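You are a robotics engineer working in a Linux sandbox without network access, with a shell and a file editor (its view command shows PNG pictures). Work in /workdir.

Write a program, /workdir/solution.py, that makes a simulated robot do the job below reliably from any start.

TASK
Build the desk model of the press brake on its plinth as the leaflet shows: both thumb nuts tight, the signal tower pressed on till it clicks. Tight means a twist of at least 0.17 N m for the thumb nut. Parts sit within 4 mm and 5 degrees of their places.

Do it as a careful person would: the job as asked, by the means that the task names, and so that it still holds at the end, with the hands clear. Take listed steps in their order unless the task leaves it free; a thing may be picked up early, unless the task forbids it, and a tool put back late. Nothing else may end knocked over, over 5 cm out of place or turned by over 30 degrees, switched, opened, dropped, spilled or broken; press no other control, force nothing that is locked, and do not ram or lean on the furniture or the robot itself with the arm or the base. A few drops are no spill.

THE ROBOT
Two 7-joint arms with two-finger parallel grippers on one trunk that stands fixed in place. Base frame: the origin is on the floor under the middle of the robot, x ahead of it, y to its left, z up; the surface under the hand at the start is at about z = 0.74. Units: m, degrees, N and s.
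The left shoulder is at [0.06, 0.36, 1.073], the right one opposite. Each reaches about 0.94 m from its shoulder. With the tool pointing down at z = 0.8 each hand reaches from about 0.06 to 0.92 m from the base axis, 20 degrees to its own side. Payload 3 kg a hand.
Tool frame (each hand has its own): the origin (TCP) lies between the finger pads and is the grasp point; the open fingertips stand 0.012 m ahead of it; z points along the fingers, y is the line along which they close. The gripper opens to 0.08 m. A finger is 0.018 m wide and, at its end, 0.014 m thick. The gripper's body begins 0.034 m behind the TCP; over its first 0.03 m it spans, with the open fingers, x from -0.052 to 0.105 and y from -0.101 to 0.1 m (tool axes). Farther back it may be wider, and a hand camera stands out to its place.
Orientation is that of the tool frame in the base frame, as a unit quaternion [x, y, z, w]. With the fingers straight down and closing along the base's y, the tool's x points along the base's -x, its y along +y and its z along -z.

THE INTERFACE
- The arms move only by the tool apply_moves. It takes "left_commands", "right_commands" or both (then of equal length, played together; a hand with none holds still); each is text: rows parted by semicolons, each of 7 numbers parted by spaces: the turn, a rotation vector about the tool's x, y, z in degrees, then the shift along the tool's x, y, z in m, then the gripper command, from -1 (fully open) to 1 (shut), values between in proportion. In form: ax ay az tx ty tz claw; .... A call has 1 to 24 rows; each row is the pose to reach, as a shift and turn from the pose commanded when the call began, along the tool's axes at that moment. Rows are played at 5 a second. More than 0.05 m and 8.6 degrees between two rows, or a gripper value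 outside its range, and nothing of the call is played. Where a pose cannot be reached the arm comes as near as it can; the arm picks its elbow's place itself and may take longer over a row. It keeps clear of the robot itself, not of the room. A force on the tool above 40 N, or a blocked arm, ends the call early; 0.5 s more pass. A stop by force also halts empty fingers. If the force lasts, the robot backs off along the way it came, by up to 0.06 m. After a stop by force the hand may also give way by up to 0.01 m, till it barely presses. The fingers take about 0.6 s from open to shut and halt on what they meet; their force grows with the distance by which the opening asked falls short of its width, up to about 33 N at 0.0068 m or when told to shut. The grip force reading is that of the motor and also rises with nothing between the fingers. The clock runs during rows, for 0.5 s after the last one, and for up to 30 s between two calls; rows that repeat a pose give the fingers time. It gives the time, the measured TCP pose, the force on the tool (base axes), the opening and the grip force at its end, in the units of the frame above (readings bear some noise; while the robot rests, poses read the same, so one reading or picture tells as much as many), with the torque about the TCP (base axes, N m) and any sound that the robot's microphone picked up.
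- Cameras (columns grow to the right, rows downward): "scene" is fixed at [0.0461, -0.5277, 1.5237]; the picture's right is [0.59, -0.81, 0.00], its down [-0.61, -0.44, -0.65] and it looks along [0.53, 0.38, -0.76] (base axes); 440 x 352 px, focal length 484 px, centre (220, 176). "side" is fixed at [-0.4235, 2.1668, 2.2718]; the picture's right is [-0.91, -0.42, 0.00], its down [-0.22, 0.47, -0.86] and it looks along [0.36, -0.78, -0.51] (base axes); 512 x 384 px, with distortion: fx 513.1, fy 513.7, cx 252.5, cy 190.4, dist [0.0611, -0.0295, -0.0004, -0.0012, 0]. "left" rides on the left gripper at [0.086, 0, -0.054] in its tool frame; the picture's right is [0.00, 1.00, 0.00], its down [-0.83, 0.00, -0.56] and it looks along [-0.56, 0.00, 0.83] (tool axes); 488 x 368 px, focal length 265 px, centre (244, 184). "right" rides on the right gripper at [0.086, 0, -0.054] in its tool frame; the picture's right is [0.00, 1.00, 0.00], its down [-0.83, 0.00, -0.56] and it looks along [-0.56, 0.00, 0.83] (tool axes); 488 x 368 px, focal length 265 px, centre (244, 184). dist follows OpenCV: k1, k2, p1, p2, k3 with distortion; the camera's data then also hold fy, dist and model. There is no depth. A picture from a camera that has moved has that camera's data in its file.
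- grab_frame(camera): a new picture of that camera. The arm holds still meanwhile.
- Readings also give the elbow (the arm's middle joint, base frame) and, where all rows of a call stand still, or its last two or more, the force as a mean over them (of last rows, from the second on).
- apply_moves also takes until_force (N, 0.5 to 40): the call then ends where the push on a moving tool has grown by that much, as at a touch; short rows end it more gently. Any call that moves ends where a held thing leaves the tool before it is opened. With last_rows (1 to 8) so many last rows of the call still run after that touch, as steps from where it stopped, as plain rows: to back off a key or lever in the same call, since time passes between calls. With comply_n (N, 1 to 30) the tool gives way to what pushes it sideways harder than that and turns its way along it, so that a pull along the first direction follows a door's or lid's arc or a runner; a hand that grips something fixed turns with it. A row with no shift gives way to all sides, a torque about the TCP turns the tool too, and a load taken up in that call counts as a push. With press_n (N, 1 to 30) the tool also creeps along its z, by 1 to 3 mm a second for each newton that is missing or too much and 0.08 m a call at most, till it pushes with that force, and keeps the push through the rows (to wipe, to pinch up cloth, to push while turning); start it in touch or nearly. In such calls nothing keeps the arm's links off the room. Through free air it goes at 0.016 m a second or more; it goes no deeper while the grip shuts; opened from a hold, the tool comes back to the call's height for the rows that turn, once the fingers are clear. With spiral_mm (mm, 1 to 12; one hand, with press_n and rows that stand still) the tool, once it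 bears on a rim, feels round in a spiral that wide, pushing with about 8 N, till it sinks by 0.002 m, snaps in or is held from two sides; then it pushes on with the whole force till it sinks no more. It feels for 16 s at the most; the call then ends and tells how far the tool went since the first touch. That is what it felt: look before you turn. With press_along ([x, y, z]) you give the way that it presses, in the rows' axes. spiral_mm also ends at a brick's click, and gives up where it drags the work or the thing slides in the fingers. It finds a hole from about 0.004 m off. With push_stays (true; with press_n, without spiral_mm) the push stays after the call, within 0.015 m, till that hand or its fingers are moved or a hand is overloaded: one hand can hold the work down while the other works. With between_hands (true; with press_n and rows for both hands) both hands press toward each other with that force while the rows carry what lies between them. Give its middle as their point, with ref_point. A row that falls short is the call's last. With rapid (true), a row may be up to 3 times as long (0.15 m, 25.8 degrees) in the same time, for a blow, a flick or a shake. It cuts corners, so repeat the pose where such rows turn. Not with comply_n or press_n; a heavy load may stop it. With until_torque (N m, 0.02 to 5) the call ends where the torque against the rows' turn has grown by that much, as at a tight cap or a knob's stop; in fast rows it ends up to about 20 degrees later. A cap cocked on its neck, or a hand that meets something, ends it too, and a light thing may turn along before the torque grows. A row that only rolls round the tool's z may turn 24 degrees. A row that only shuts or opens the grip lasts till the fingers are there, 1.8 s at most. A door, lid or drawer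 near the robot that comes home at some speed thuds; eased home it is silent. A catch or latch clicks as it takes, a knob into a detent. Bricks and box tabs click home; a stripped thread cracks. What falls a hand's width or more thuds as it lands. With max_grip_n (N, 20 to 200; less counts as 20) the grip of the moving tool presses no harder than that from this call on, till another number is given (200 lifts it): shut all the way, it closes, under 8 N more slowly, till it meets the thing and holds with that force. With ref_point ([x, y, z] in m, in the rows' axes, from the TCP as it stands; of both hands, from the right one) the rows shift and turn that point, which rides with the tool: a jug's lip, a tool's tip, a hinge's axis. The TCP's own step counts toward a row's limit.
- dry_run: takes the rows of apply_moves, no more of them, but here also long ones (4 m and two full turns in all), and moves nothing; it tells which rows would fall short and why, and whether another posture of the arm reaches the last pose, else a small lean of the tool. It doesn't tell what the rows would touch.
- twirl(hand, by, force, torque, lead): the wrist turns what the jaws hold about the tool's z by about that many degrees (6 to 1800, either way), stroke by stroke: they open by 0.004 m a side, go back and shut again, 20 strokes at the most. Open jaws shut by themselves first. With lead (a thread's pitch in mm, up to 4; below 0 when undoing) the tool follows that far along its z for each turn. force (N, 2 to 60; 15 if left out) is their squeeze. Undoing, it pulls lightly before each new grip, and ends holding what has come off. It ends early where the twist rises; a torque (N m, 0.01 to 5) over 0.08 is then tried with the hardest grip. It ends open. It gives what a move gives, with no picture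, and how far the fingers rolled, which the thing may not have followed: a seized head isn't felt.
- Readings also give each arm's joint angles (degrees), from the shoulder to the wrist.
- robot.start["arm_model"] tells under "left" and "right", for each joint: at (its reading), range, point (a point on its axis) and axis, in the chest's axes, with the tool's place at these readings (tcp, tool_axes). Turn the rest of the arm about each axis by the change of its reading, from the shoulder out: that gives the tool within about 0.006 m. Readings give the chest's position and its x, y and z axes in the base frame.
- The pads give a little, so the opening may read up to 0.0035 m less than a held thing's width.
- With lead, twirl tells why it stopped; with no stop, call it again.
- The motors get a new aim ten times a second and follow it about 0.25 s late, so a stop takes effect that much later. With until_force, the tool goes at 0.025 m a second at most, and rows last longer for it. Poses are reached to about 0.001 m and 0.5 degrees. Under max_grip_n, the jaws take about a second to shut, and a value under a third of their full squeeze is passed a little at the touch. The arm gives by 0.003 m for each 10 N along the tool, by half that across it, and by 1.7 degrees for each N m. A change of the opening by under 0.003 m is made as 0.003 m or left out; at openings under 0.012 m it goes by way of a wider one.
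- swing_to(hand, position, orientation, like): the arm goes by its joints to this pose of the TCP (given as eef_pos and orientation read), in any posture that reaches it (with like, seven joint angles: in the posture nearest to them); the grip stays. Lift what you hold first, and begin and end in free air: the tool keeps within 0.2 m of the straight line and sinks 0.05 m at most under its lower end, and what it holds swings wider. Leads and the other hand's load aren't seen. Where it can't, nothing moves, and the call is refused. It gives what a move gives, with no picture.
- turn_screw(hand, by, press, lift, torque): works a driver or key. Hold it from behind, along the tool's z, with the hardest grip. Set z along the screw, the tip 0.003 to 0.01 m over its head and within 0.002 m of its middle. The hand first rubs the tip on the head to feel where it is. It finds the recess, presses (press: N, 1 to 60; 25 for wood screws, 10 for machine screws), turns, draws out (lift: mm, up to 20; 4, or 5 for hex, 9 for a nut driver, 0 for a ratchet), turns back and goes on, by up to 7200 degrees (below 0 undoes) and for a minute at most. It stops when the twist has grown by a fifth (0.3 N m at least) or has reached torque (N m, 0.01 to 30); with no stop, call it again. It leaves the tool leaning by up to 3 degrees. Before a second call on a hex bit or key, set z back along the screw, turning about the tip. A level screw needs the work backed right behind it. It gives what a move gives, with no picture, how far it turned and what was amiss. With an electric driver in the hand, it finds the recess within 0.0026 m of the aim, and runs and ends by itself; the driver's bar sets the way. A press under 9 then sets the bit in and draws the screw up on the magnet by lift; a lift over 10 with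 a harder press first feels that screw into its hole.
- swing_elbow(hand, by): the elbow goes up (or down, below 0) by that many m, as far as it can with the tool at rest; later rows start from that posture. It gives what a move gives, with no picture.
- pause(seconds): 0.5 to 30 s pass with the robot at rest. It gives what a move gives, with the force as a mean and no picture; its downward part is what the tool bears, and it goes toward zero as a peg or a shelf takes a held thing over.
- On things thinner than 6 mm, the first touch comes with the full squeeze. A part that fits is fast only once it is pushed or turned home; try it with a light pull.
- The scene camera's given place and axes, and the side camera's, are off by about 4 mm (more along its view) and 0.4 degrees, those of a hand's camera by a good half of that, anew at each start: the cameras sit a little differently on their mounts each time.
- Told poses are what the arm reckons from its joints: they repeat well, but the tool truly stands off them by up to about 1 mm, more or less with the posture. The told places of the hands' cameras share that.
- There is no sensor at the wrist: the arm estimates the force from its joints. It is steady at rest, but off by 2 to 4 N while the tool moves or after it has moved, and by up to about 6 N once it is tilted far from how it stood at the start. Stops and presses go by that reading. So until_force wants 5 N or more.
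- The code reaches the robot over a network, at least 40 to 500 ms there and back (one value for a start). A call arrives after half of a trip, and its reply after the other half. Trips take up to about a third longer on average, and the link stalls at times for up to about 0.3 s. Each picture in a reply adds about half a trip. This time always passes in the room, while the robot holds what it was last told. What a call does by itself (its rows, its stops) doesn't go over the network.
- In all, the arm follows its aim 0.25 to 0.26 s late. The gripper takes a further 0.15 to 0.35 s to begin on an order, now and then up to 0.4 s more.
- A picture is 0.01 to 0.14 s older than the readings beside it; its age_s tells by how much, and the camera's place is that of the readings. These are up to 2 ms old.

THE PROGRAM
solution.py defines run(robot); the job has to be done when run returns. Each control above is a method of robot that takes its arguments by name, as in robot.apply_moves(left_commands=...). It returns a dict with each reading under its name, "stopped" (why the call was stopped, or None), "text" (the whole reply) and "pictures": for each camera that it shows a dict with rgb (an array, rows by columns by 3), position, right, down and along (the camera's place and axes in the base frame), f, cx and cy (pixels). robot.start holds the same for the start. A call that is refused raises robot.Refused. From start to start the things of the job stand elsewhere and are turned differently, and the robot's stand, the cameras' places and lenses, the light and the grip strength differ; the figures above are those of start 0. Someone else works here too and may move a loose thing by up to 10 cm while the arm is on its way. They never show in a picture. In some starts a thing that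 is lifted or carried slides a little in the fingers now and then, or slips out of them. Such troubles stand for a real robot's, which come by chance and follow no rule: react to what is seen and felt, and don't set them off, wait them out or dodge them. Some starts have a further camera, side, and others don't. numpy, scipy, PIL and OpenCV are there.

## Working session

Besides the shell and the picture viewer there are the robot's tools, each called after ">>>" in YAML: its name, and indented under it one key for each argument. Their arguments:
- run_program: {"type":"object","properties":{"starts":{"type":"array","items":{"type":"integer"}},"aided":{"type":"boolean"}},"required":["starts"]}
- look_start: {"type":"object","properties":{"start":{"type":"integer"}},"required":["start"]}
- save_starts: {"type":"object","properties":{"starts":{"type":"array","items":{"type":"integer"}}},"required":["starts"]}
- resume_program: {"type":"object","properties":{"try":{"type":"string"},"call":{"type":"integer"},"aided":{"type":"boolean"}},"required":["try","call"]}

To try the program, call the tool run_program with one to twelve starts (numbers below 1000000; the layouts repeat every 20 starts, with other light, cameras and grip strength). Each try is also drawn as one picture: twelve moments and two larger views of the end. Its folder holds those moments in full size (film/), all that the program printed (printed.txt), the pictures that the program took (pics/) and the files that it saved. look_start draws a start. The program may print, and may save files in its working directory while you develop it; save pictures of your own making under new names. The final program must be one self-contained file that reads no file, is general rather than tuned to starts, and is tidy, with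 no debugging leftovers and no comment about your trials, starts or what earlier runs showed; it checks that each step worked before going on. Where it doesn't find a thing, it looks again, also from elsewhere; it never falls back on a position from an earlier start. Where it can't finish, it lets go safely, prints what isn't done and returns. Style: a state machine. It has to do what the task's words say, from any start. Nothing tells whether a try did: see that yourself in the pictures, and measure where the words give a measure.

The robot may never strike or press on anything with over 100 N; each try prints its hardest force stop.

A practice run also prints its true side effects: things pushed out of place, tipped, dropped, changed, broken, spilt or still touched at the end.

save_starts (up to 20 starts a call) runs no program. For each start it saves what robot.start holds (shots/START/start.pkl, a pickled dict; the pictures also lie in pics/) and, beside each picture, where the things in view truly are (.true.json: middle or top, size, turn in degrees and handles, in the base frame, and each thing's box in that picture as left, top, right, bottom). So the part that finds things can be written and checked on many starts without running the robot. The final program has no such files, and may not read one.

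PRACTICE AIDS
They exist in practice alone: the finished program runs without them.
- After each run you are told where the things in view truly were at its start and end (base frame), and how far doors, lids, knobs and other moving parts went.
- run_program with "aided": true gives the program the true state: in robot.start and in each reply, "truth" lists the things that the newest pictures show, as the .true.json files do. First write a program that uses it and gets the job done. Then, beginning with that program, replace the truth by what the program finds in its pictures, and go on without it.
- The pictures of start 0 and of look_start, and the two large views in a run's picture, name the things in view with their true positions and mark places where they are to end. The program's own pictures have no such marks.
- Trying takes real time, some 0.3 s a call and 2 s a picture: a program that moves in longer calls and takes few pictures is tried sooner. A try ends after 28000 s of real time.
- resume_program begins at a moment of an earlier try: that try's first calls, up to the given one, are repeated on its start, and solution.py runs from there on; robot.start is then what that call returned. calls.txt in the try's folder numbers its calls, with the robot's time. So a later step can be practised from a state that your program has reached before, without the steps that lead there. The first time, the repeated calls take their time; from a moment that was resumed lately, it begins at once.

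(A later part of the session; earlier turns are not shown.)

View /workdir/view/v.png

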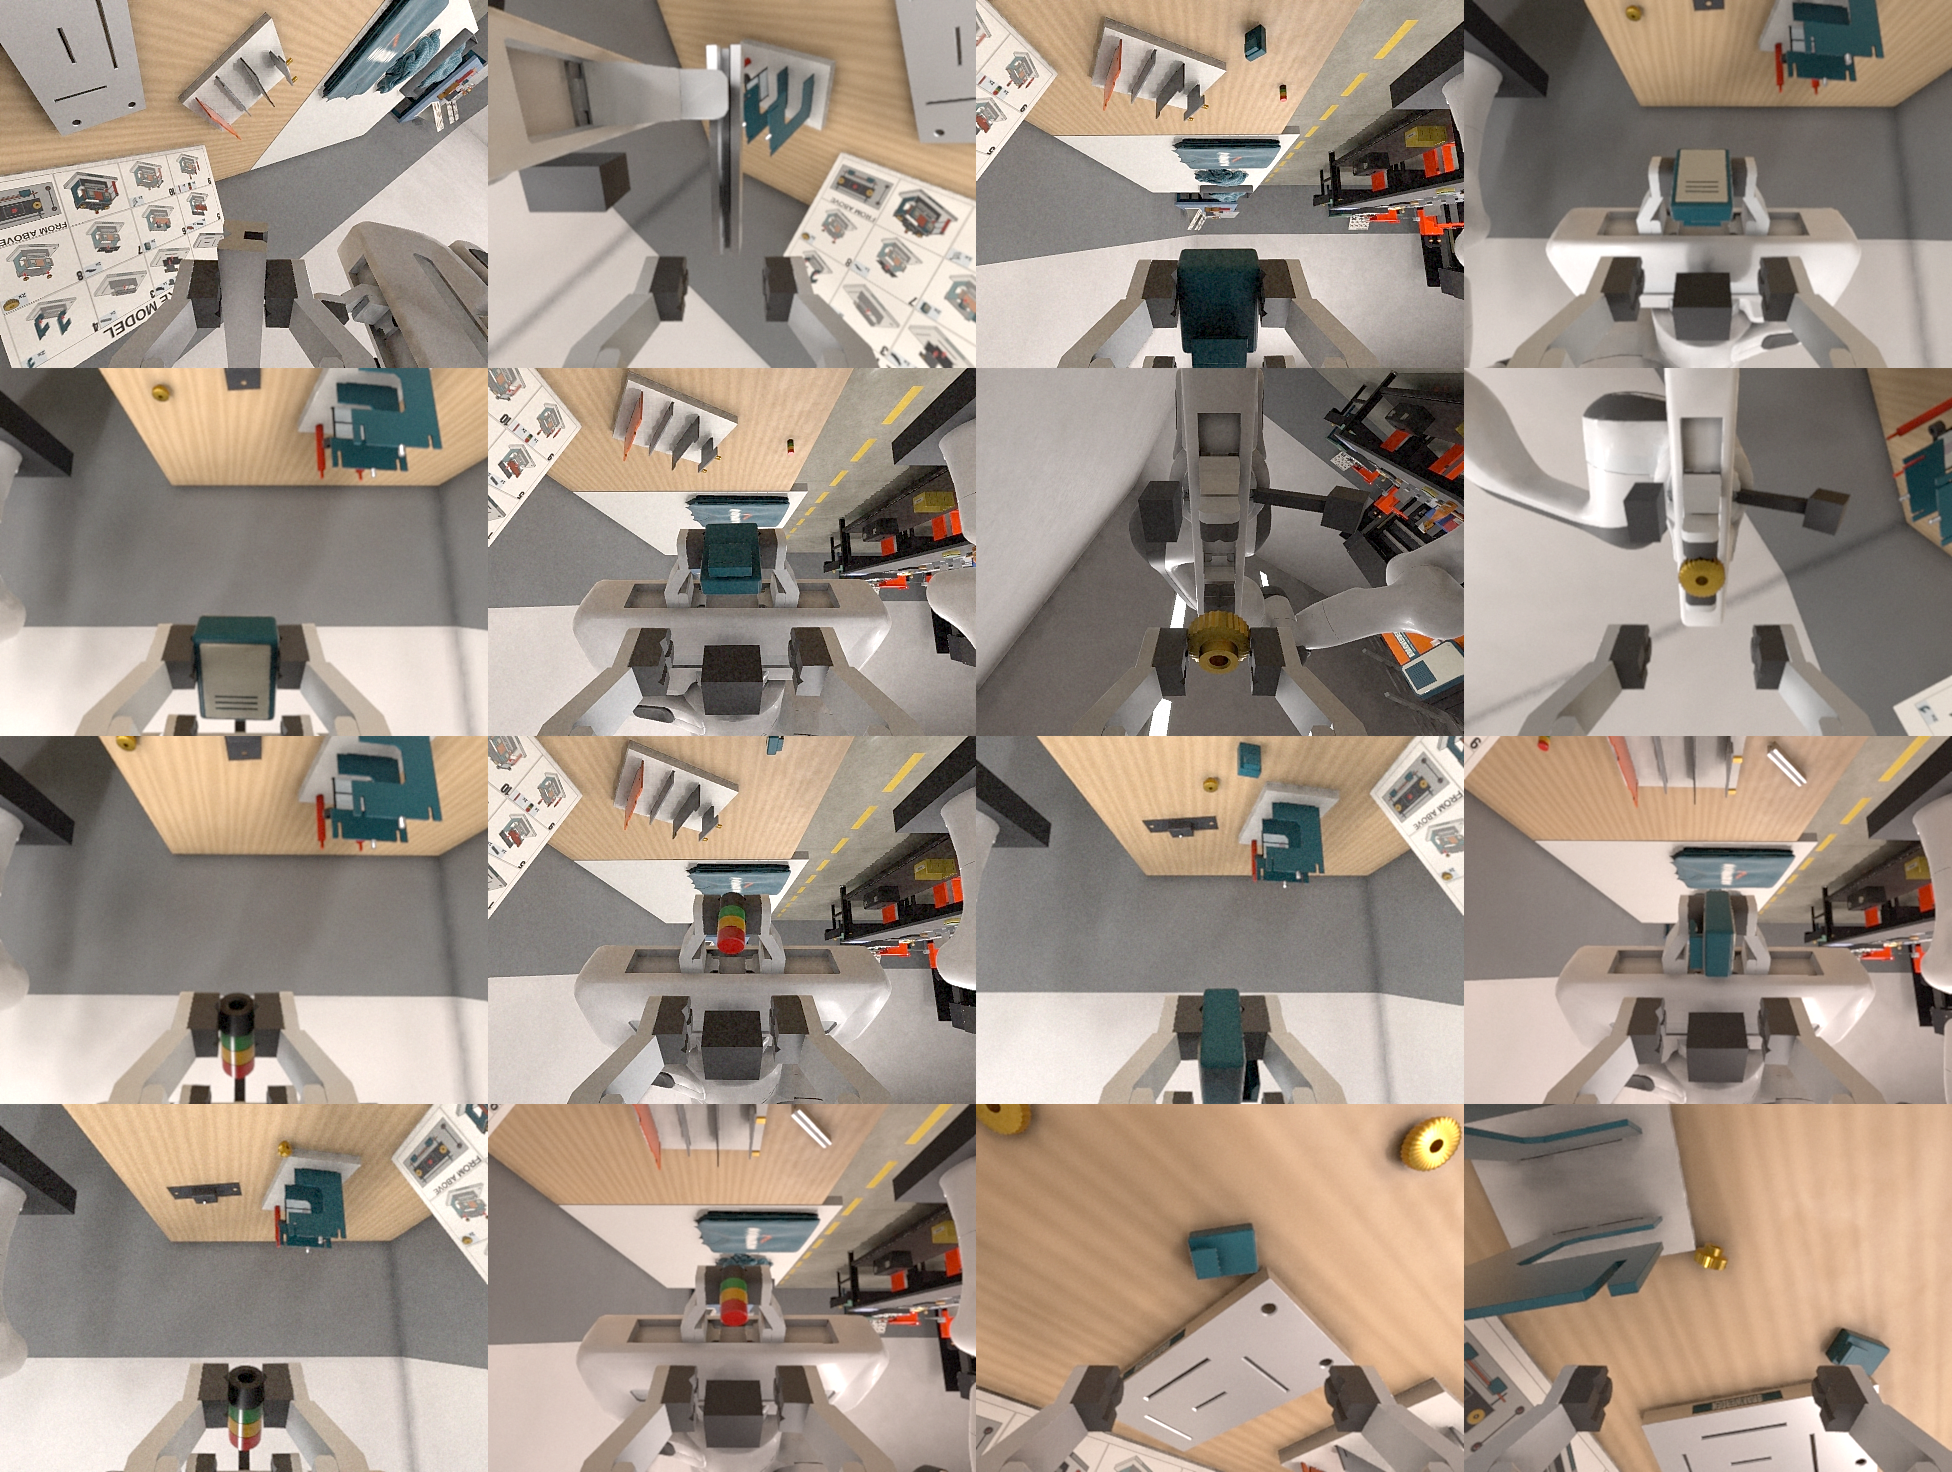

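```bash
cd /workdir && wc -l src/*.py && cat build.py && cat src/a_geom.py src/b_models.py
```

```text
  183 src/a_geom.py
  178 src/b_models.py
  338 src/c_vision.py
  182 src/d_arm.py
  143 src/e_bench.py
  323 src/f_plan.py
  426 src/g_job.py
 1773 total
"""build.py [final] | [dev] [extra.py ...] [ck=runs/X/ck_N.pkl:STATE]"""
import sys,glob,base64,zlib,re
src='\n\n'.join(open(f).read() for f in sorted(glob.glob('/workdir/src/*.py')))
if 'final' not in sys.argv:
    src+=open('/workdir/dev/hooks.py').read()
    for a in sys.argv[1:]:
        if a.startswith('ck='):
            f,st=a[3:].split(':');src+='_CK = (%s, %r, %r)\n'%(re.search(r'ck_(\d+)',f)[1],base64.b64encode(zlib.compress(open(f,'rb').read())),st)
        elif a.endswith('.py'): src+=open(a).read()
        else: src+=a+'\n'
open('/workdir/solution.py','w').write(src);compile(src,'solution.py','exec');print(len(src.split('\n')),'lines')
"""Builds the desk model of the press brake, step by step as its leaflet shows."""

import itertools
from collections import Counter
from dataclasses import dataclass, replace
from enum import Enum, auto
from operator import attrgetter, itemgetter

import cv2
import numpy as np
from numpy.linalg import inv as inverse
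from scipy.optimize import least_squares
from scipy.spatial import cKDTree
from scipy.spatial.transform import Rotation

MM = 0.001
UP = np.array([0.0, 0.0, 1.0])


# ---------------------------------------------------------------- poses (4 x 4 matrices)

def pose(position=(0, 0, 0), rotation=None):
    result = np.eye(4)
    result[:3, 3] = position
    if rotation is not None:
        result[:3, :3] = rotation
    return result


def shift(x=0.0, y=0.0, z=0.0):
    return pose((x, y, z))


def raised(frame, height):
    return shift(z=height) @ frame


def turn(axis, degrees):
    c, s = np.cos(np.radians(degrees)), np.sin(np.radians(degrees))
    i, j = {"x": (1, 2), "y": (2, 0), "z": (0, 1)}[axis]
    result = np.eye(4)
    result[i, i], result[i, j], result[j, i], result[j, j] = c, -s, s, c
    return result


def apply(frame, points):
    return np.asarray(points) @ frame[:3, :3].T + frame[:3, 3]


def nudge(vector):
    """The pose for a shift (m) and a rotation vector (rad), or a stack of poses for rows of them."""
    result = np.tile(np.eye(4), (*vector.shape[:-1], 1, 1))
    result[..., :3, 3], result[..., :3, :3] = vector[..., :3], Rotation.from_rotvec(vector[..., 3:6]).as_matrix()
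    return result


def offset(frame):
    """The shift and the rotation vector of a pose."""
    return np.r_[frame[:3, 3], Rotation.from_matrix(frame[:3, :3]).as_rotvec()]


def gap(first, second):
    """Distance (m) and angle (degrees) between two poses."""
    change = offset(inverse(first) @ second)
    return np.linalg.norm(change[:3]), np.degrees(np.linalg.norm(change[3:]))


def heading(frame):
    return np.degrees(np.arctan2(frame[1, 0] - frame[0, 1], frame[0, 0] + frame[1, 1]))


def lean(frame):
    return np.degrees(np.arccos(np.clip(frame[2, 2], -1, 1)))


def wrap(degrees, period=360.0):
    return (degrees + period / 2) % period - period / 2


def unit(vectors):
    return vectors / np.maximum(np.linalg.norm(vectors, axis=-1, keepdims=True), 1e-12)


# ---------------------------------------------------------------- shapes

class Prism:
    """Outlines (mm; inner ones are holes) drawn out along one axis from low to high."""

    def __init__(self, axis, low, high, *outlines, colour=None):
        self.order = {"x": [1, 2, 0], "y": [0, 2, 1], "z": [0, 1, 2]}[axis]
        self.low, self.high, self.colour = low * MM, high * MM, colour
        self.loops = [np.array(outline, float) * MM for outline in outlines]
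        self.starts = np.vstack(self.loops)
        self.sides = np.vstack([np.roll(loop, -1, 0) - loop for loop in self.loops])
        self.before = np.vstack([loop - np.roll(loop, 1, 0) for loop in self.loops])
        self.corners = np.vstack([self.lift(self.starts, self.low), self.lift(self.starts, self.high)])

    def lift(self, flat, height):
        points = np.empty((len(flat), 3))
        points[:, self.order[:2]] = flat
        points[:, self.order[2]] = height
        return points

    def encloses(self, flat):
        rel = flat[:, None] - self.starts
        spans = (rel[..., 1] < 0) != (rel[..., 1] < self.sides[:, 1])
        left = (rel[..., 0] * self.sides[:, 1] - rel[..., 1] * self.sides[:, 0]) * self.sides[:, 1] < 0
        return (spans & left).sum(1) % 2 == 1

    def hides(self, points, eye):
        """Which of the lines from the points to the eye pass through the prism."""
        rays = eye - points
        rays = np.where(np.abs(rays) < 1e-9, 1e-9, rays)
        near, far = (self.corners.min(0) - points) / rays, (self.corners.max(0) - points) / rays
        enter = np.maximum(np.minimum(near, far).max(1), 0.002)
        leave = np.minimum(np.maximum(near, far).min(1), 1.0)
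        hidden = leave - enter > 1e-4
        if hidden.any():
            first = (points + rays * (enter + 2e-5)[:, None])[hidden][:, self.order[:2]]
            run = (rays * (leave - enter - 4e-5)[:, None])[hidden][:, self.order[:2]][:, None]
            rel = self.starts - first[:, None]
            cross = run[..., 0] * self.sides[:, 1] - run[..., 1] * self.sides[:, 0] + 1e-18
            on_ray = (rel[..., 0] * self.sides[:, 1] - rel[..., 1] * self.sides[:, 0]) / cross
            on_side = (rel[..., 0] * run[..., 1] - rel[..., 1] * run[..., 0]) / cross
            crosses = ((on_ray > 0) & (on_ray < 1) & (on_side >= 0) & (on_side <= 1)).any(1)
            hidden[hidden] = crosses | self.encloses(first)
        return hidden

    def rim(self, spacing):
        """Middles and spans of short pieces of the outlines."""
        counts = np.maximum(1, np.round(np.linalg.norm(self.sides, axis=1) / spacing)).astype(int)
        side = np.repeat(np.arange(len(counts)), counts)
        number = np.arange(len(side)) - np.repeat(np.cumsum(counts) - counts, counts)
        spans = self.sides[side] / counts[side, None]
        return self.starts[side] + spans * (number[:, None] + 0.5), spans

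    def layers(self, spacing):
        """Middles and thickness of thin slices along the axis."""
        count = max(1, round((self.high - self.low) / spacing))
        thickness = (self.high - self.low) / count
        return self.low + (np.arange(count) + 0.5) * thickness, thickness

    def edges(self, eye, spacing):
        """Middles and spans of pieces of the creases and of the outline as the eye sees it."""
        flat, spans = self.rim(spacing)
        sight = eye[self.order[:2]] - self.starts
        facing = [s[:, 0] * sight[:, 1] - s[:, 1] * sight[:, 0] for s in (self.sides, self.before)]
        sharp = (unit(self.sides) * unit(self.before)).sum(1) < 0.8
        uprights = self.starts[sharp | (facing[0] * facing[1] < 0)]
        heights, thickness = self.layers(spacing)
        points = [self.lift(flat, self.low), self.lift(flat, self.high)] + [self.lift(uprights, h) for h in heights]
        spans = [self.lift(spans, 0)] * 2 + [self.lift(uprights * 0, thickness)] * len(heights)
        return np.vstack(points), np.vstack(spans)

    def faces(self, spacing):
        """Middles of patches of the surface, and their normals, as long as the patches are large."""
        flat, spans = self.rim(spacing)
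        heights, thickness = self.layers(spacing)
        least, size = self.starts.min(0), np.ptp(self.starts, axis=0)
        counts = np.maximum(1, np.round(size / spacing)).astype(int)
        grid = least + (np.indices(counts).reshape(2, -1).T + 0.5) * size / counts
        grid = grid[self.encloses(grid)]
        points = [self.lift(grid, self.low), self.lift(grid, self.high)] + [self.lift(flat, h) for h in heights]
        normals = [self.lift(grid * 0, np.prod(size / counts))] * 2
        normals += [self.lift(spans[:, ::-1] * [thickness, -thickness], 0)] * len(heights)
        return np.vstack(points), np.vstack(normals)


def rectangle(x0, x1, y0, y1):
    return [(x0, y0), (x1, y0), (x1, y1), (x0, y1)]


def circle(radius, x=0.0, y=0.0):
    angles = np.arange(24) * np.pi / 12
    return np.c_[x + 1.005 * radius * np.cos(angles), y + 1.005 * radius * np.sin(angles)]


def mirrored(half):
    return half + [(-x, y) for x, y in reversed(half)]


def block(x0, x1, y0, y1, z0, z1, colour=None):
    return Prism("z", z0, z1, rectangle(x0, x1, y0, y1), colour=colour)
# ---------------------------------------------------------------- the kit (sizes in mm)

TABLE_Z = 0.74
MODEL_HEIGHT = 0.19
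HAND = [(-21, 21, -102, 102, -70, -35), (-32, 32, -104, 104, -125, -70), (-54, -20, -19, 19, -82, -41),
        (66, 106, -22, 22, -80, -34), (20, 80, -8, 8, -95, -55), (-62, 62, -62, 62, -260, -105)]


class Kind:
    """One sort of thing. Its z is up when it is in place, and the fingers close along its y.

    symmetry: the turn about z after which it looks the same (0: any turn)
    grips: x and z of each grasp point, the width between the fingers there and their turn, if any; the best first
    travel: how far above its place it may first touch the model
    proud: how far above its place it stands till it is screwed or pressed home
    bypass: where, from its place, it comes down to get past a neighbour
    """

    def __init__(self, name, prisms, symmetry=360, grips=(), travel=15, proud=0, bypass=None):
        self.name, self.prisms, self.symmetry, self.turns = name, prisms, symmetry, symmetry > 0
        self.grips, self.travel, self.proud = grips, travel * MM, proud * MM
        self.bypass = np.array(bypass or (0, 0, travel)) * MM
        self.corners = np.vstack([prism.corners for prism in prisms])
        self.middle = (self.corners.min(0) + self.corners.max(0)) / 2
        self.size = np.linalg.norm(np.ptp(self.corners, axis=0))
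        spacing = max(6 * MM, self.size / 40)
        self.cloud = np.vstack([self.corners] + [prism.edges(np.ones(3), spacing)[0] for prism in prisms]
                               + [prism.faces(2 * spacing)[0] for prism in prisms])
        faces = [prism.faces(max(2 * MM, self.size / 40)) for prism in prisms]
        self.patches, self.normals = map(np.vstack, zip(*faces))
        self.colours = [prism.colour for prism, (points, _) in zip(prisms, faces) for _ in points]

    def alike(self, frame):
        """The poses in which it looks the same as in this one."""
        return [frame @ turn("z", degrees) for degrees in range(0, 360, self.symmetry or 15)]

    def on_table(self, frame):
        return raised(frame, -self.elevation(frame))

    def elevation(self, frame):
        return apply(frame, self.corners)[:, 2].min() - TABLE_Z


def plate(outline, colour):
    return Prism("y", -1.5, 1.5, outline, colour=colour)


def drum(radius, low, high, colour, bore=0.0, x=0.0):
    return Prism("z", low, high, *[circle(r, x) for r in (radius, bore) if r], colour=colour)


def tab(half):
    return [(half - 2, -15), (half, -12), (half, 0)]


def notch(depth):
    return [(57, 0), (60, 6), (60, depth), (64, depth), (64, 6), (67, 0), (74, 0)]


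def slot(x, y, half_x=2.2, half_y=2.2):
    return rectangle(x - half_x, x + half_x, y - half_y, y + half_y)


PLINTH = Kind("plinth", [Prism(
    "z", -18, 0, rectangle(-106, 106, -60, 60), slot(16, -32, half_x=40.7), slot(16, 10, half_x=20.7),
    slot(-46, 16, half_y=30.7), slot(78, 16, half_y=30.7), circle(5.6, -90, -40), circle(5.6, -90, 36),
    colour="light")])
PLATE_RACK = Kind("rack of plates", [block(-86, 86, -80, 117, -18, -1, "light")])
FRAME_RACK = Kind("rack of frames", [block(-120, 60, -62, 62, -18, -1, "light")])
LEAFLET = Kind("leaflet", [Prism("x", -210, 210, [(0, 0), (148, 257), (175, 0)], colour="light")])

GAUGE = Kind("back gauge", [
    plate(mirrored(tab(19.7) + [(25.9, 0), (25.9, 30.3), (43.9, 30.3), (43.9, 48)]), "grey"),
    block(-36, -28, -14.4, -1.5, 42.8, 47.4, "yellow"), block(28, 36, -14.4, -1.5, 42.8, 47.4, "yellow")],
    grips=[(0, 36, 3), (0, 44, 3), (14, 44, 3), (-14, 44, 3)])
BED = Kind("bed", [
    plate(mirrored(tab(39.7) + [(69.9, 0), (69.9, 44), (52.2, 44), (50.3, 41), (50.3, 36)]), "grey")],
    symmetry=180, grips=[(0, 27, 3), (0, 33, 3), (35, 32, 3), (-35, 32, 3), (61, 39, 3), (-61, 39, 3)])
DIE = Kind("die", [
    Prism("x", -50, 50, mirrored([(1.85, 8), (1.85, 1.5), (2.85, 0), (7, 0), (7, 16), (3.5, 16), (0.01, 12)]),
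          colour="grey")], symmetry=180, grips=[(0, 14.5, 14), (25, 14.5, 14), (-25, 14.5, 14)], travel=16)
FRAME = Kind("side frame", [
    plate([(-22, -15), (34, -15), (36, -12), (36, 0), (46, 0), (46, 120), (37.2, 120), (36, 117), (36, 104),
           (32, 104), (32, 117), (30.8, 120), (-38.8, 120), (-40, 117), (-40, 98), (-44, 98), (-44, 117),
           (-45.2, 120), (-52, 120), (-52, 80), (4, 80), (10, 74), (10, 36), (4, 30), (-39, 30), (-39, 0),
           (-24, 0), (-24, -12)], "teal"),
    drum(2.9, 120, 130, "grey")], grips=[(17, 107, 3), (17, 114, 3), (-17, 107, 3), (-22, 114, 3)], bypass=(3, 0, 44))
TIE_BAR = Kind("tie bar", [plate(mirrored(notch(22) + [(74, 37.3)]), "grey")],
               symmetry=180, grips=[(0, 31, 3), (35, 33, 3), (-35, 33, 3)], travel=38)
RAM = Kind("ram", [
    plate(mirrored(notch(28) + [(74, 49.8), (53, 49.8), (51.5, 45), (30.5, 45), (29, 49.8)]), "red"),
    plate(rectangle(-46, 46, -14, 0), "grey")],
    symmetry=180, grips=[(0, 38, 3), (0, 45, 3), (35, 41, 3), (-35, 41, 3)], travel=50)
HOUSING = Kind("drive housing", [
    block(-14.7, 14.7, -10.1, 3.5, 0.4, 40.5, "teal"), block(-13, 13, -10.4, -10.1, 2, 38.5, "cream"),
    Prism("x", -10, 10, [(3.5, 35.5), (7.5, 35.5), (7.5, 23.7), (10.4, 23.7), (10.4, 38.2), (3.5, 38.2)],
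          colour="teal")], grips=[(0, 35, 20.7), (0, 35, 29.4, 90)], travel=18, bypass=(0, -2, 43))
COVER = Kind("top cover", [
    Prism("z", 0, 3, rectangle(-74, 74, -24, 24), circle(3.6, -62), circle(3.6, 62), colour="dark"),
    block(-23.5, 23.5, -16.9, 16.9, 3, 19.5, "dark"), drum(2.8, 19.5, 29, "grey")],
    symmetry=180, grips=[(0, 18, 34), (0, 18, 47, 90)], travel=10)
NUT = Kind("thumb nut", [drum(7, 0, 6, "yellow"), drum(11.8, 6, 13.5, "yellow", bore=3.1)],
           symmetry=0, grips=[(0, 15, 24)], travel=7, proud=6)
TOWER = Kind("signal tower", [
    drum(6.8, 0, 9.5, "dark"), drum(6.8, 9.5, 16.6, "green"), drum(6.8, 16.6, 24, "yellow"), drum(6.8, 24, 31, "red")],
    symmetry=0, grips=[(0, 22, 14), (0, 29, 14)], travel=10, proud=3)
POST = Kind("fence post", [drum(5, -15, 0, "red"), drum(6.8, 0, 77.6, "red"), drum(3, 77.6, 91, "red")],
            symmetry=0, grips=[(0, 92, 6)])
PANEL = Kind("fence panel", [
    Prism("y", -1.5, 1.5, rectangle(-30, 30, 0, 76), rectangle(-26, 26, 4, 36.5), rectangle(-26, 26, 39.5, 72),
          colour="dark"),
    drum(8, 67.3, 76, "dark", bore=3.5, x=-38), drum(8, 67.3, 76, "dark", bore=3.5, x=38)],
    symmetry=180, grips=[(21, 80, 3), (-21, 80, 3), (41, 81.5, 16, -7), (-41, 81.5, 16, -7)], travel=81)

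# The turns from upright in which a dropped part can come to rest.
FALLS = {
    GAUGE: [("x", 78), ("x", -90)], BED: [("x", 90)], TIE_BAR: [("x", 90)], RAM: [("x", 90)], PANEL: [("x", 85)],
    FRAME: [("x", 89), ("x", -89)], DIE: [("x", 90), ("x", 180)], COVER: [("x", 113), ("x", 146)],
    HOUSING: [("x", 90), ("x", -74), ("y", 90), ("y", -90), ("x", 180)],
    NUT: [("y", 51), ("y", 90), ("y", 180)], TOWER: [("y", 90), ("y", 180)], POST: [("y", 90)]}

# Where one hand can hold a fallen part and leave its top to the other: closing axis, middle and width.
PINCHES = {
    GAUGE: [("x", 0, 0, 12, 51.8), ("x", 0, 0, 4, 51.8), ("z", 14, 0, 16.5, 63), ("z", -14, 0, 16.5, 63)],
    BED: [("z", 10, 0, 10.5, 51), ("z", 30, 0, 10.5, 51)], RAM: [("z", 20, 0, 17.9, 63.8), ("z", 41, 0, 15.5, 59)],
    TIE_BAR: [("z", 20, 0, 18.6, 37.3), ("z", 45, 0, 18.6, 37.3)], PANEL: [("x", 0, 0, 45, 60)],
    FRAME: [("x", 28, 0, 55, 36)], DIE: [("y", 30, 0, 8, 14), ("z", 30, 0, 8, 16), ("z", 42, 0, 8, 16)],
    COVER: [("y", 0, 0, 1.5, 48), ("x", 0, 0, 14, 47)], HOUSING: [("x", 0, -3.3, 9, 29.4), ("y", 0, -3.4, 9, 13.9)],
    NUT: [("y", 0, 0, 3, 24)], TOWER: [("y", 0, 0, 4, 14)], POST: [("y", 0, 0, z, 14) for z in (38, 60, 12)]}

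# Low grips by which a plate in the plinth serves as its handle.
HANDLES = {BED: [(0, 16, 3), (30, 16, 3), (-30, 16, 3), (55, 17, 3), (-55, 17, 3)], GAUGE: [(0, 20, 3), (0, 28, 3)]}


class Thing:
    """A thing and where it is believed to be (None: not known).

    seat: its place in the plinth's frame; bearers: the things that it is set on
    rack, berth: the rack that it comes in and its place there
    """

    def __init__(self, kind, seat=None, bearers=(), rack=None, berth=None):
        self.kind, self.seat, self.bearers, self.rack, self.berth = kind, seat, list(bearers), rack, berth
        self.pose = None
        self.fitted = self.fastened = False

    @property
    def middle(self):
        return apply(self.pose, self.kind.middle)

    @property
    def cloud(self):
        return apply(self.pose, self.kind.cloud)


def place(x, y, z, degrees=0):
    return shift(x * MM, y * MM, z * MM) @ turn("z", degrees)


def make_kit():
    """The plinth, the two racks, the leaflet, and the parts of each of the leaflet's steps."""
    plinth, plates, frames = Thing(PLINTH, seat=np.eye(4)), Thing(PLATE_RACK), Thing(FRAME_RACK)
    gauge = Thing(GAUGE, place(16, 10, 0), [plinth], plates, place(0, -50, 0))
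    bed = Thing(BED, place(16, -32, 0), [plinth], plates, place(0, 0, 0))
    die = Thing(DIE, place(16, -32, 28), [bed])
    sides = [Thing(FRAME, place(x, 10, 0, 90), [plinth], frames, place(berth, -6, 0, 90))
             for x, berth in ((-46, -96), (78, -46))]
    ram = Thing(RAM, place(16, -32, 70), sides, plates, place(0, 100, -1))
    tie_bar = Thing(TIE_BAR, place(16, 44, 82), sides, plates, place(0, 50, -15))
    housings = [Thing(HOUSING, place(x, -37.6, 78.8), [ram]) for x in (-25, 57)]
    cover = Thing(COVER, place(16, 10, 120), sides)
    nuts = [Thing(NUT, place(x, 10, 123), [cover] + sides) for x in (-46, 78)]
    tower = Thing(TOWER, place(16, 10, 139.5), [cover])
    posts = [Thing(POST, place(-90, y, 0), [plinth], frames, place(42, berth, 0))
             for y, berth in ((36, -32), (-40, 32))]
    panel = Thing(PANEL, place(-90, -2, 10.3, 90), posts, frames, place(0, 0, -15, 90))
    steps = [[gauge, bed], [die], sides, [ram, tie_bar], housings, [cover], nuts, [*posts, tower], [panel]]
    return plinth, [plates, frames], Thing(LEAFLET), steps
```

```bash
cd /workdir && cat src/d_arm.py
```

```text
# ---------------------------------------------------------------- the arms

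DOWN = turn("y", 180)
LENS = pose((0.086, 0, -0.054)) @ turn("y", -34.2) @ turn("z", 90)
FULL_OPENING = 0.08
FINGERTIP = 0.012
RELEASE_ROOM = 6 * MM
UPPER_ARM, FOREARM = 0.327, 0.393
BOX_LATTICE = np.array([point for point in itertools.product(range(-3, 4), repeat=3) if 3 in np.abs(point)]) / 3


def tool(position, yaw=0.0, pitch=0.0):
    """Fingers down, the camera toward the robot at yaw 0; pitch swings the fingers away from the camera."""
    return pose(position) @ turn("z", yaw) @ turn("y", -pitch) @ DOWN


def backed(target, distance):
    return target @ shift(z=-distance)


def looking(target, distance, yaw, pitch):
    """The tool pose whose camera has the target a little above the middle of its picture."""
    result = tool((0, 0, 0), yaw, pitch)
    return pose(target - apply(result @ LENS, [0, -0.12 * distance, distance])) @ result


class Arm:
    """One arm. Its poses are true ones: what the joints tell, put right by the bias that the camera found."""

    def __init__(self, robot, side):
        self.robot, self.side = robot, side
        self.sign = 1 if side == "left" else -1
        self.shoulder = np.add(robot.start["chest position"], robot.start["arm_model"][side]["point"][0])
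        self.other = None
        self.reply = robot.start
        self.bias = np.zeros(3)
        self.mount = np.eye(4)
        self.woods = []
        self.sounds = ""
        self.commanded = self.told
        self.asked_opening = FULL_OPENING
        self.rest = tool((0.6, 0.39 * self.sign, 1.24))

    def read(self, name):
        return self.reply[f"{self.side}_{name}"]

    @property
    def told(self):
        return pose(self.read("eef_pos"), Rotation.from_quat(self.read("orientation")).as_matrix())

    @property
    def pose(self):
        return pose(self.bias) @ self.told

    @property
    def aim(self):
        return pose(self.bias) @ self.commanded

    @property
    def at_rest(self):
        return gap(self.aim, self.rest)[0] < 0.02

    def joints(self, target):
        """The elbow, standing as high as it can, the wrist, and the direction from the wrist to the tool's axis."""
        knuckle, axis, elbow = apply(target, [0, 0, -0.207]), target[:3, 2], self.shoulder
        for _ in range(2):
            outward = unit(knuckle - elbow - (knuckle - elbow) @ axis * axis)
            line = knuckle - 0.088 * outward - self.shoulder
            length, along = np.linalg.norm(line), unit(line)
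            ahead = min((length ** 2 + UPPER_ARM ** 2 - FOREARM ** 2) / (2 * length), UPPER_ARM)
            elbow = self.shoulder + ahead * along + np.sqrt(UPPER_ARM ** 2 - ahead ** 2) * unit(UP - along[2] * along)
        return elbow, self.shoulder + line, outward

    def bulk(self, target, opening):
        """Middles and half sizes, in the tool's frame, of boxes round the fingers (six), hand, wrist and forearm."""
        half = opening / 2 / MM
        boxes = [(-10, 10, side * (half + inner), side * (half + outer), back, front) for side in (1, -1)
                 for inner, outer, back, front in ((0, 14, -6, 12), (9, 20, -16, -6), (10, 25.5, -37, -16))]
        ends = np.reshape(boxes + HAND, (-1, 3, 2)) * MM
        elbow, wrist, outward = self.joints(target)
        joints = wrist + np.vstack([np.outer([-0.06, 0.06], np.cross(target[:3, 2], outward)),
                                    np.outer([0.25, 0.5, 0.75], elbow - wrist)])
        return (np.vstack([ends.mean(2), apply(inverse(target), joints)]),
                np.vstack([np.ptp(ends, axis=2) / 2, np.full((2, 3), 0.05), np.full((3, 3), 0.06)]))

    def hull(self, target, opening, margin=0.0):
        """Points all over the outside of those boxes, in the base frame."""
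        middles, halves = self.bulk(target, opening)
        return apply(target, np.vstack(middles[:, None] + (halves[:, None] + margin) * BOX_LATTICE))

    @property
    def cloud(self):
        return self.hull(self.aim, FULL_OPENING, 0.015)

    def strain(self, target):
        """How near a pose is to the end of the arm's length or of its last joint's turn: 1 is at the end."""
        _, wrist, outward = self.joints(target)
        roll = np.degrees(np.arctan2(-outward @ target[:3, 1], -outward @ target[:3, 0]))
        stretch = np.linalg.norm(wrist - self.shoulder)
        straight = unit(wrist - self.shoulder) @ target[:3, 2]
        return max((stretch - 0.61) / 0.1, (abs(wrap(roll + 45 * self.sign)) - 110) / 45, (straight - 0.6) / 0.3, 0)

    def highest(self, target, height):
        """The pose straight above the target that is as near to the height as the arm reaches."""
        above = (raised(target, rise) for rise in np.arange(height - target[2, 3], 0, -0.01))
        return next((top for top in above if self.strain(top) <= 1), target)

    def twist(self, target):
        """The tool's yaw, counted the way round that the last joint can go."""
        x, y = target[:2, 3] - self.shoulder[:2]
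        middle = np.degrees(np.arctan2(y, x)) - 45 * self.sign
        return middle + wrap(heading(target @ DOWN) - middle)

    def path(self, start, goal, step, degrees=7.5):
        """Evenly spaced poses along a straight line, without the start."""
        ends = []
        for end in (start, goal):
            twist = self.twist(end)
            ends.append(np.r_[offset(end @ DOWN @ turn("z", -twist)), np.radians(twist)])
        change = ends[1] - ends[0]
        count = max(np.linalg.norm(change[:3]) / step, np.degrees(np.linalg.norm(change[3:])) / degrees, 1)
        between = np.linspace(ends[0], ends[1], int(np.ceil(count)) + 1)[1:]
        return [nudge(values) @ turn("z", np.degrees(values[6])) @ DOWN for values in between]

    def rows(self, poses):
        claw = 1 - 2 * self.asked_opening / FULL_OPENING
        changes = np.array([offset(inverse(self.aim) @ target) for target in poses])
        changes[:, 5] = np.unwrap(changes[:, 5])
        text = "; ".join(" ".join(f"{value:.5f}" for value in (*np.degrees(change[3:]), *change[:3], claw))
                         for change in changes)
        return {f"{self.side}_commands": text}

    def go(self, *goals, step=0.04, hold=0, **options):
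        """Moves through the goals. Tells whether the tool went all the way."""
        poses = [self.aim]
        for goal in goals:
            poses += self.path(poses[-1], goal, step)
        poses = poses[1:] + poses[-1:] * hold
        return all(self.play(poses[first:first + 24], **options) for first in range(0, len(poses), 24))

    def play(self, poses, **options):
        self.reply = self.robot.apply_moves(**self.rows(poses), **options)
        self.sounds += str(self.reply.get("heard", ""))
        self.commanded = pose(-self.bias) @ poses[-1]
        distance, angle = gap(self.commanded, self.told)
        arrived = not self.reply["stopped"] and distance < 4 * MM and angle < 3
        weight = 0.25 if arrived and "press_n" not in options else 1.0
        self.commanded = self.commanded @ nudge(weight * offset(inverse(self.commanded) @ self.told))
        return arrived

    def sweep(self, *goals, step=0.04):
        """A long move through free air. The elbow, which sags sideways over such moves, is raised after it."""
        arrived = self.go(*goals, step=step, hold=3)
        sideways = unit(np.cross(self.joints(self.aim)[1] - self.shoulder, UP))
        if abs((self.read("elbow") - self.shoulder) @ sideways) > 0.03:
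            self.reply = self.robot.swing_elbow(hand=self.side, by=0.1)
            self.go(self.aim, hold=1)
        return arrived

    def roll(self, degrees, position, rate=23.0, **options):
        """Turns the tool about its own axis on its way to a position close by. Tells whether it went all the way."""
        shares = np.linspace(0, 1, int(abs(degrees) / rate) + 2)[1:]
        return self.play([pose(share * (position - self.aim[:3, 3])) @ self.aim @ turn("z", share * degrees)
                          for share in shares], **options)

    def roll_room(self):
        """How far the last joint can turn the tool back (below 0) and on."""
        return np.array([-140, 140]) + self.sign * (self.read("joint angles")[6] + 45)

    def set_opening(self, opening):
        self.asked_opening = min(opening, FULL_OPENING)
        self.go(hold=2)

    def loosen(self, width):
        self.set_opening(max(self.read("opening"), width) + RELEASE_ROOM)

    def holds(self, width):
        return max(1.2 * MM, width - 3.6 * MM) < self.read("opening") < width + 1.5 * MM

    def look(self):
        picture = self.robot.grab_frame(camera=self.side)["pictures"][self.side]
        return View(picture, self, self.other)
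```

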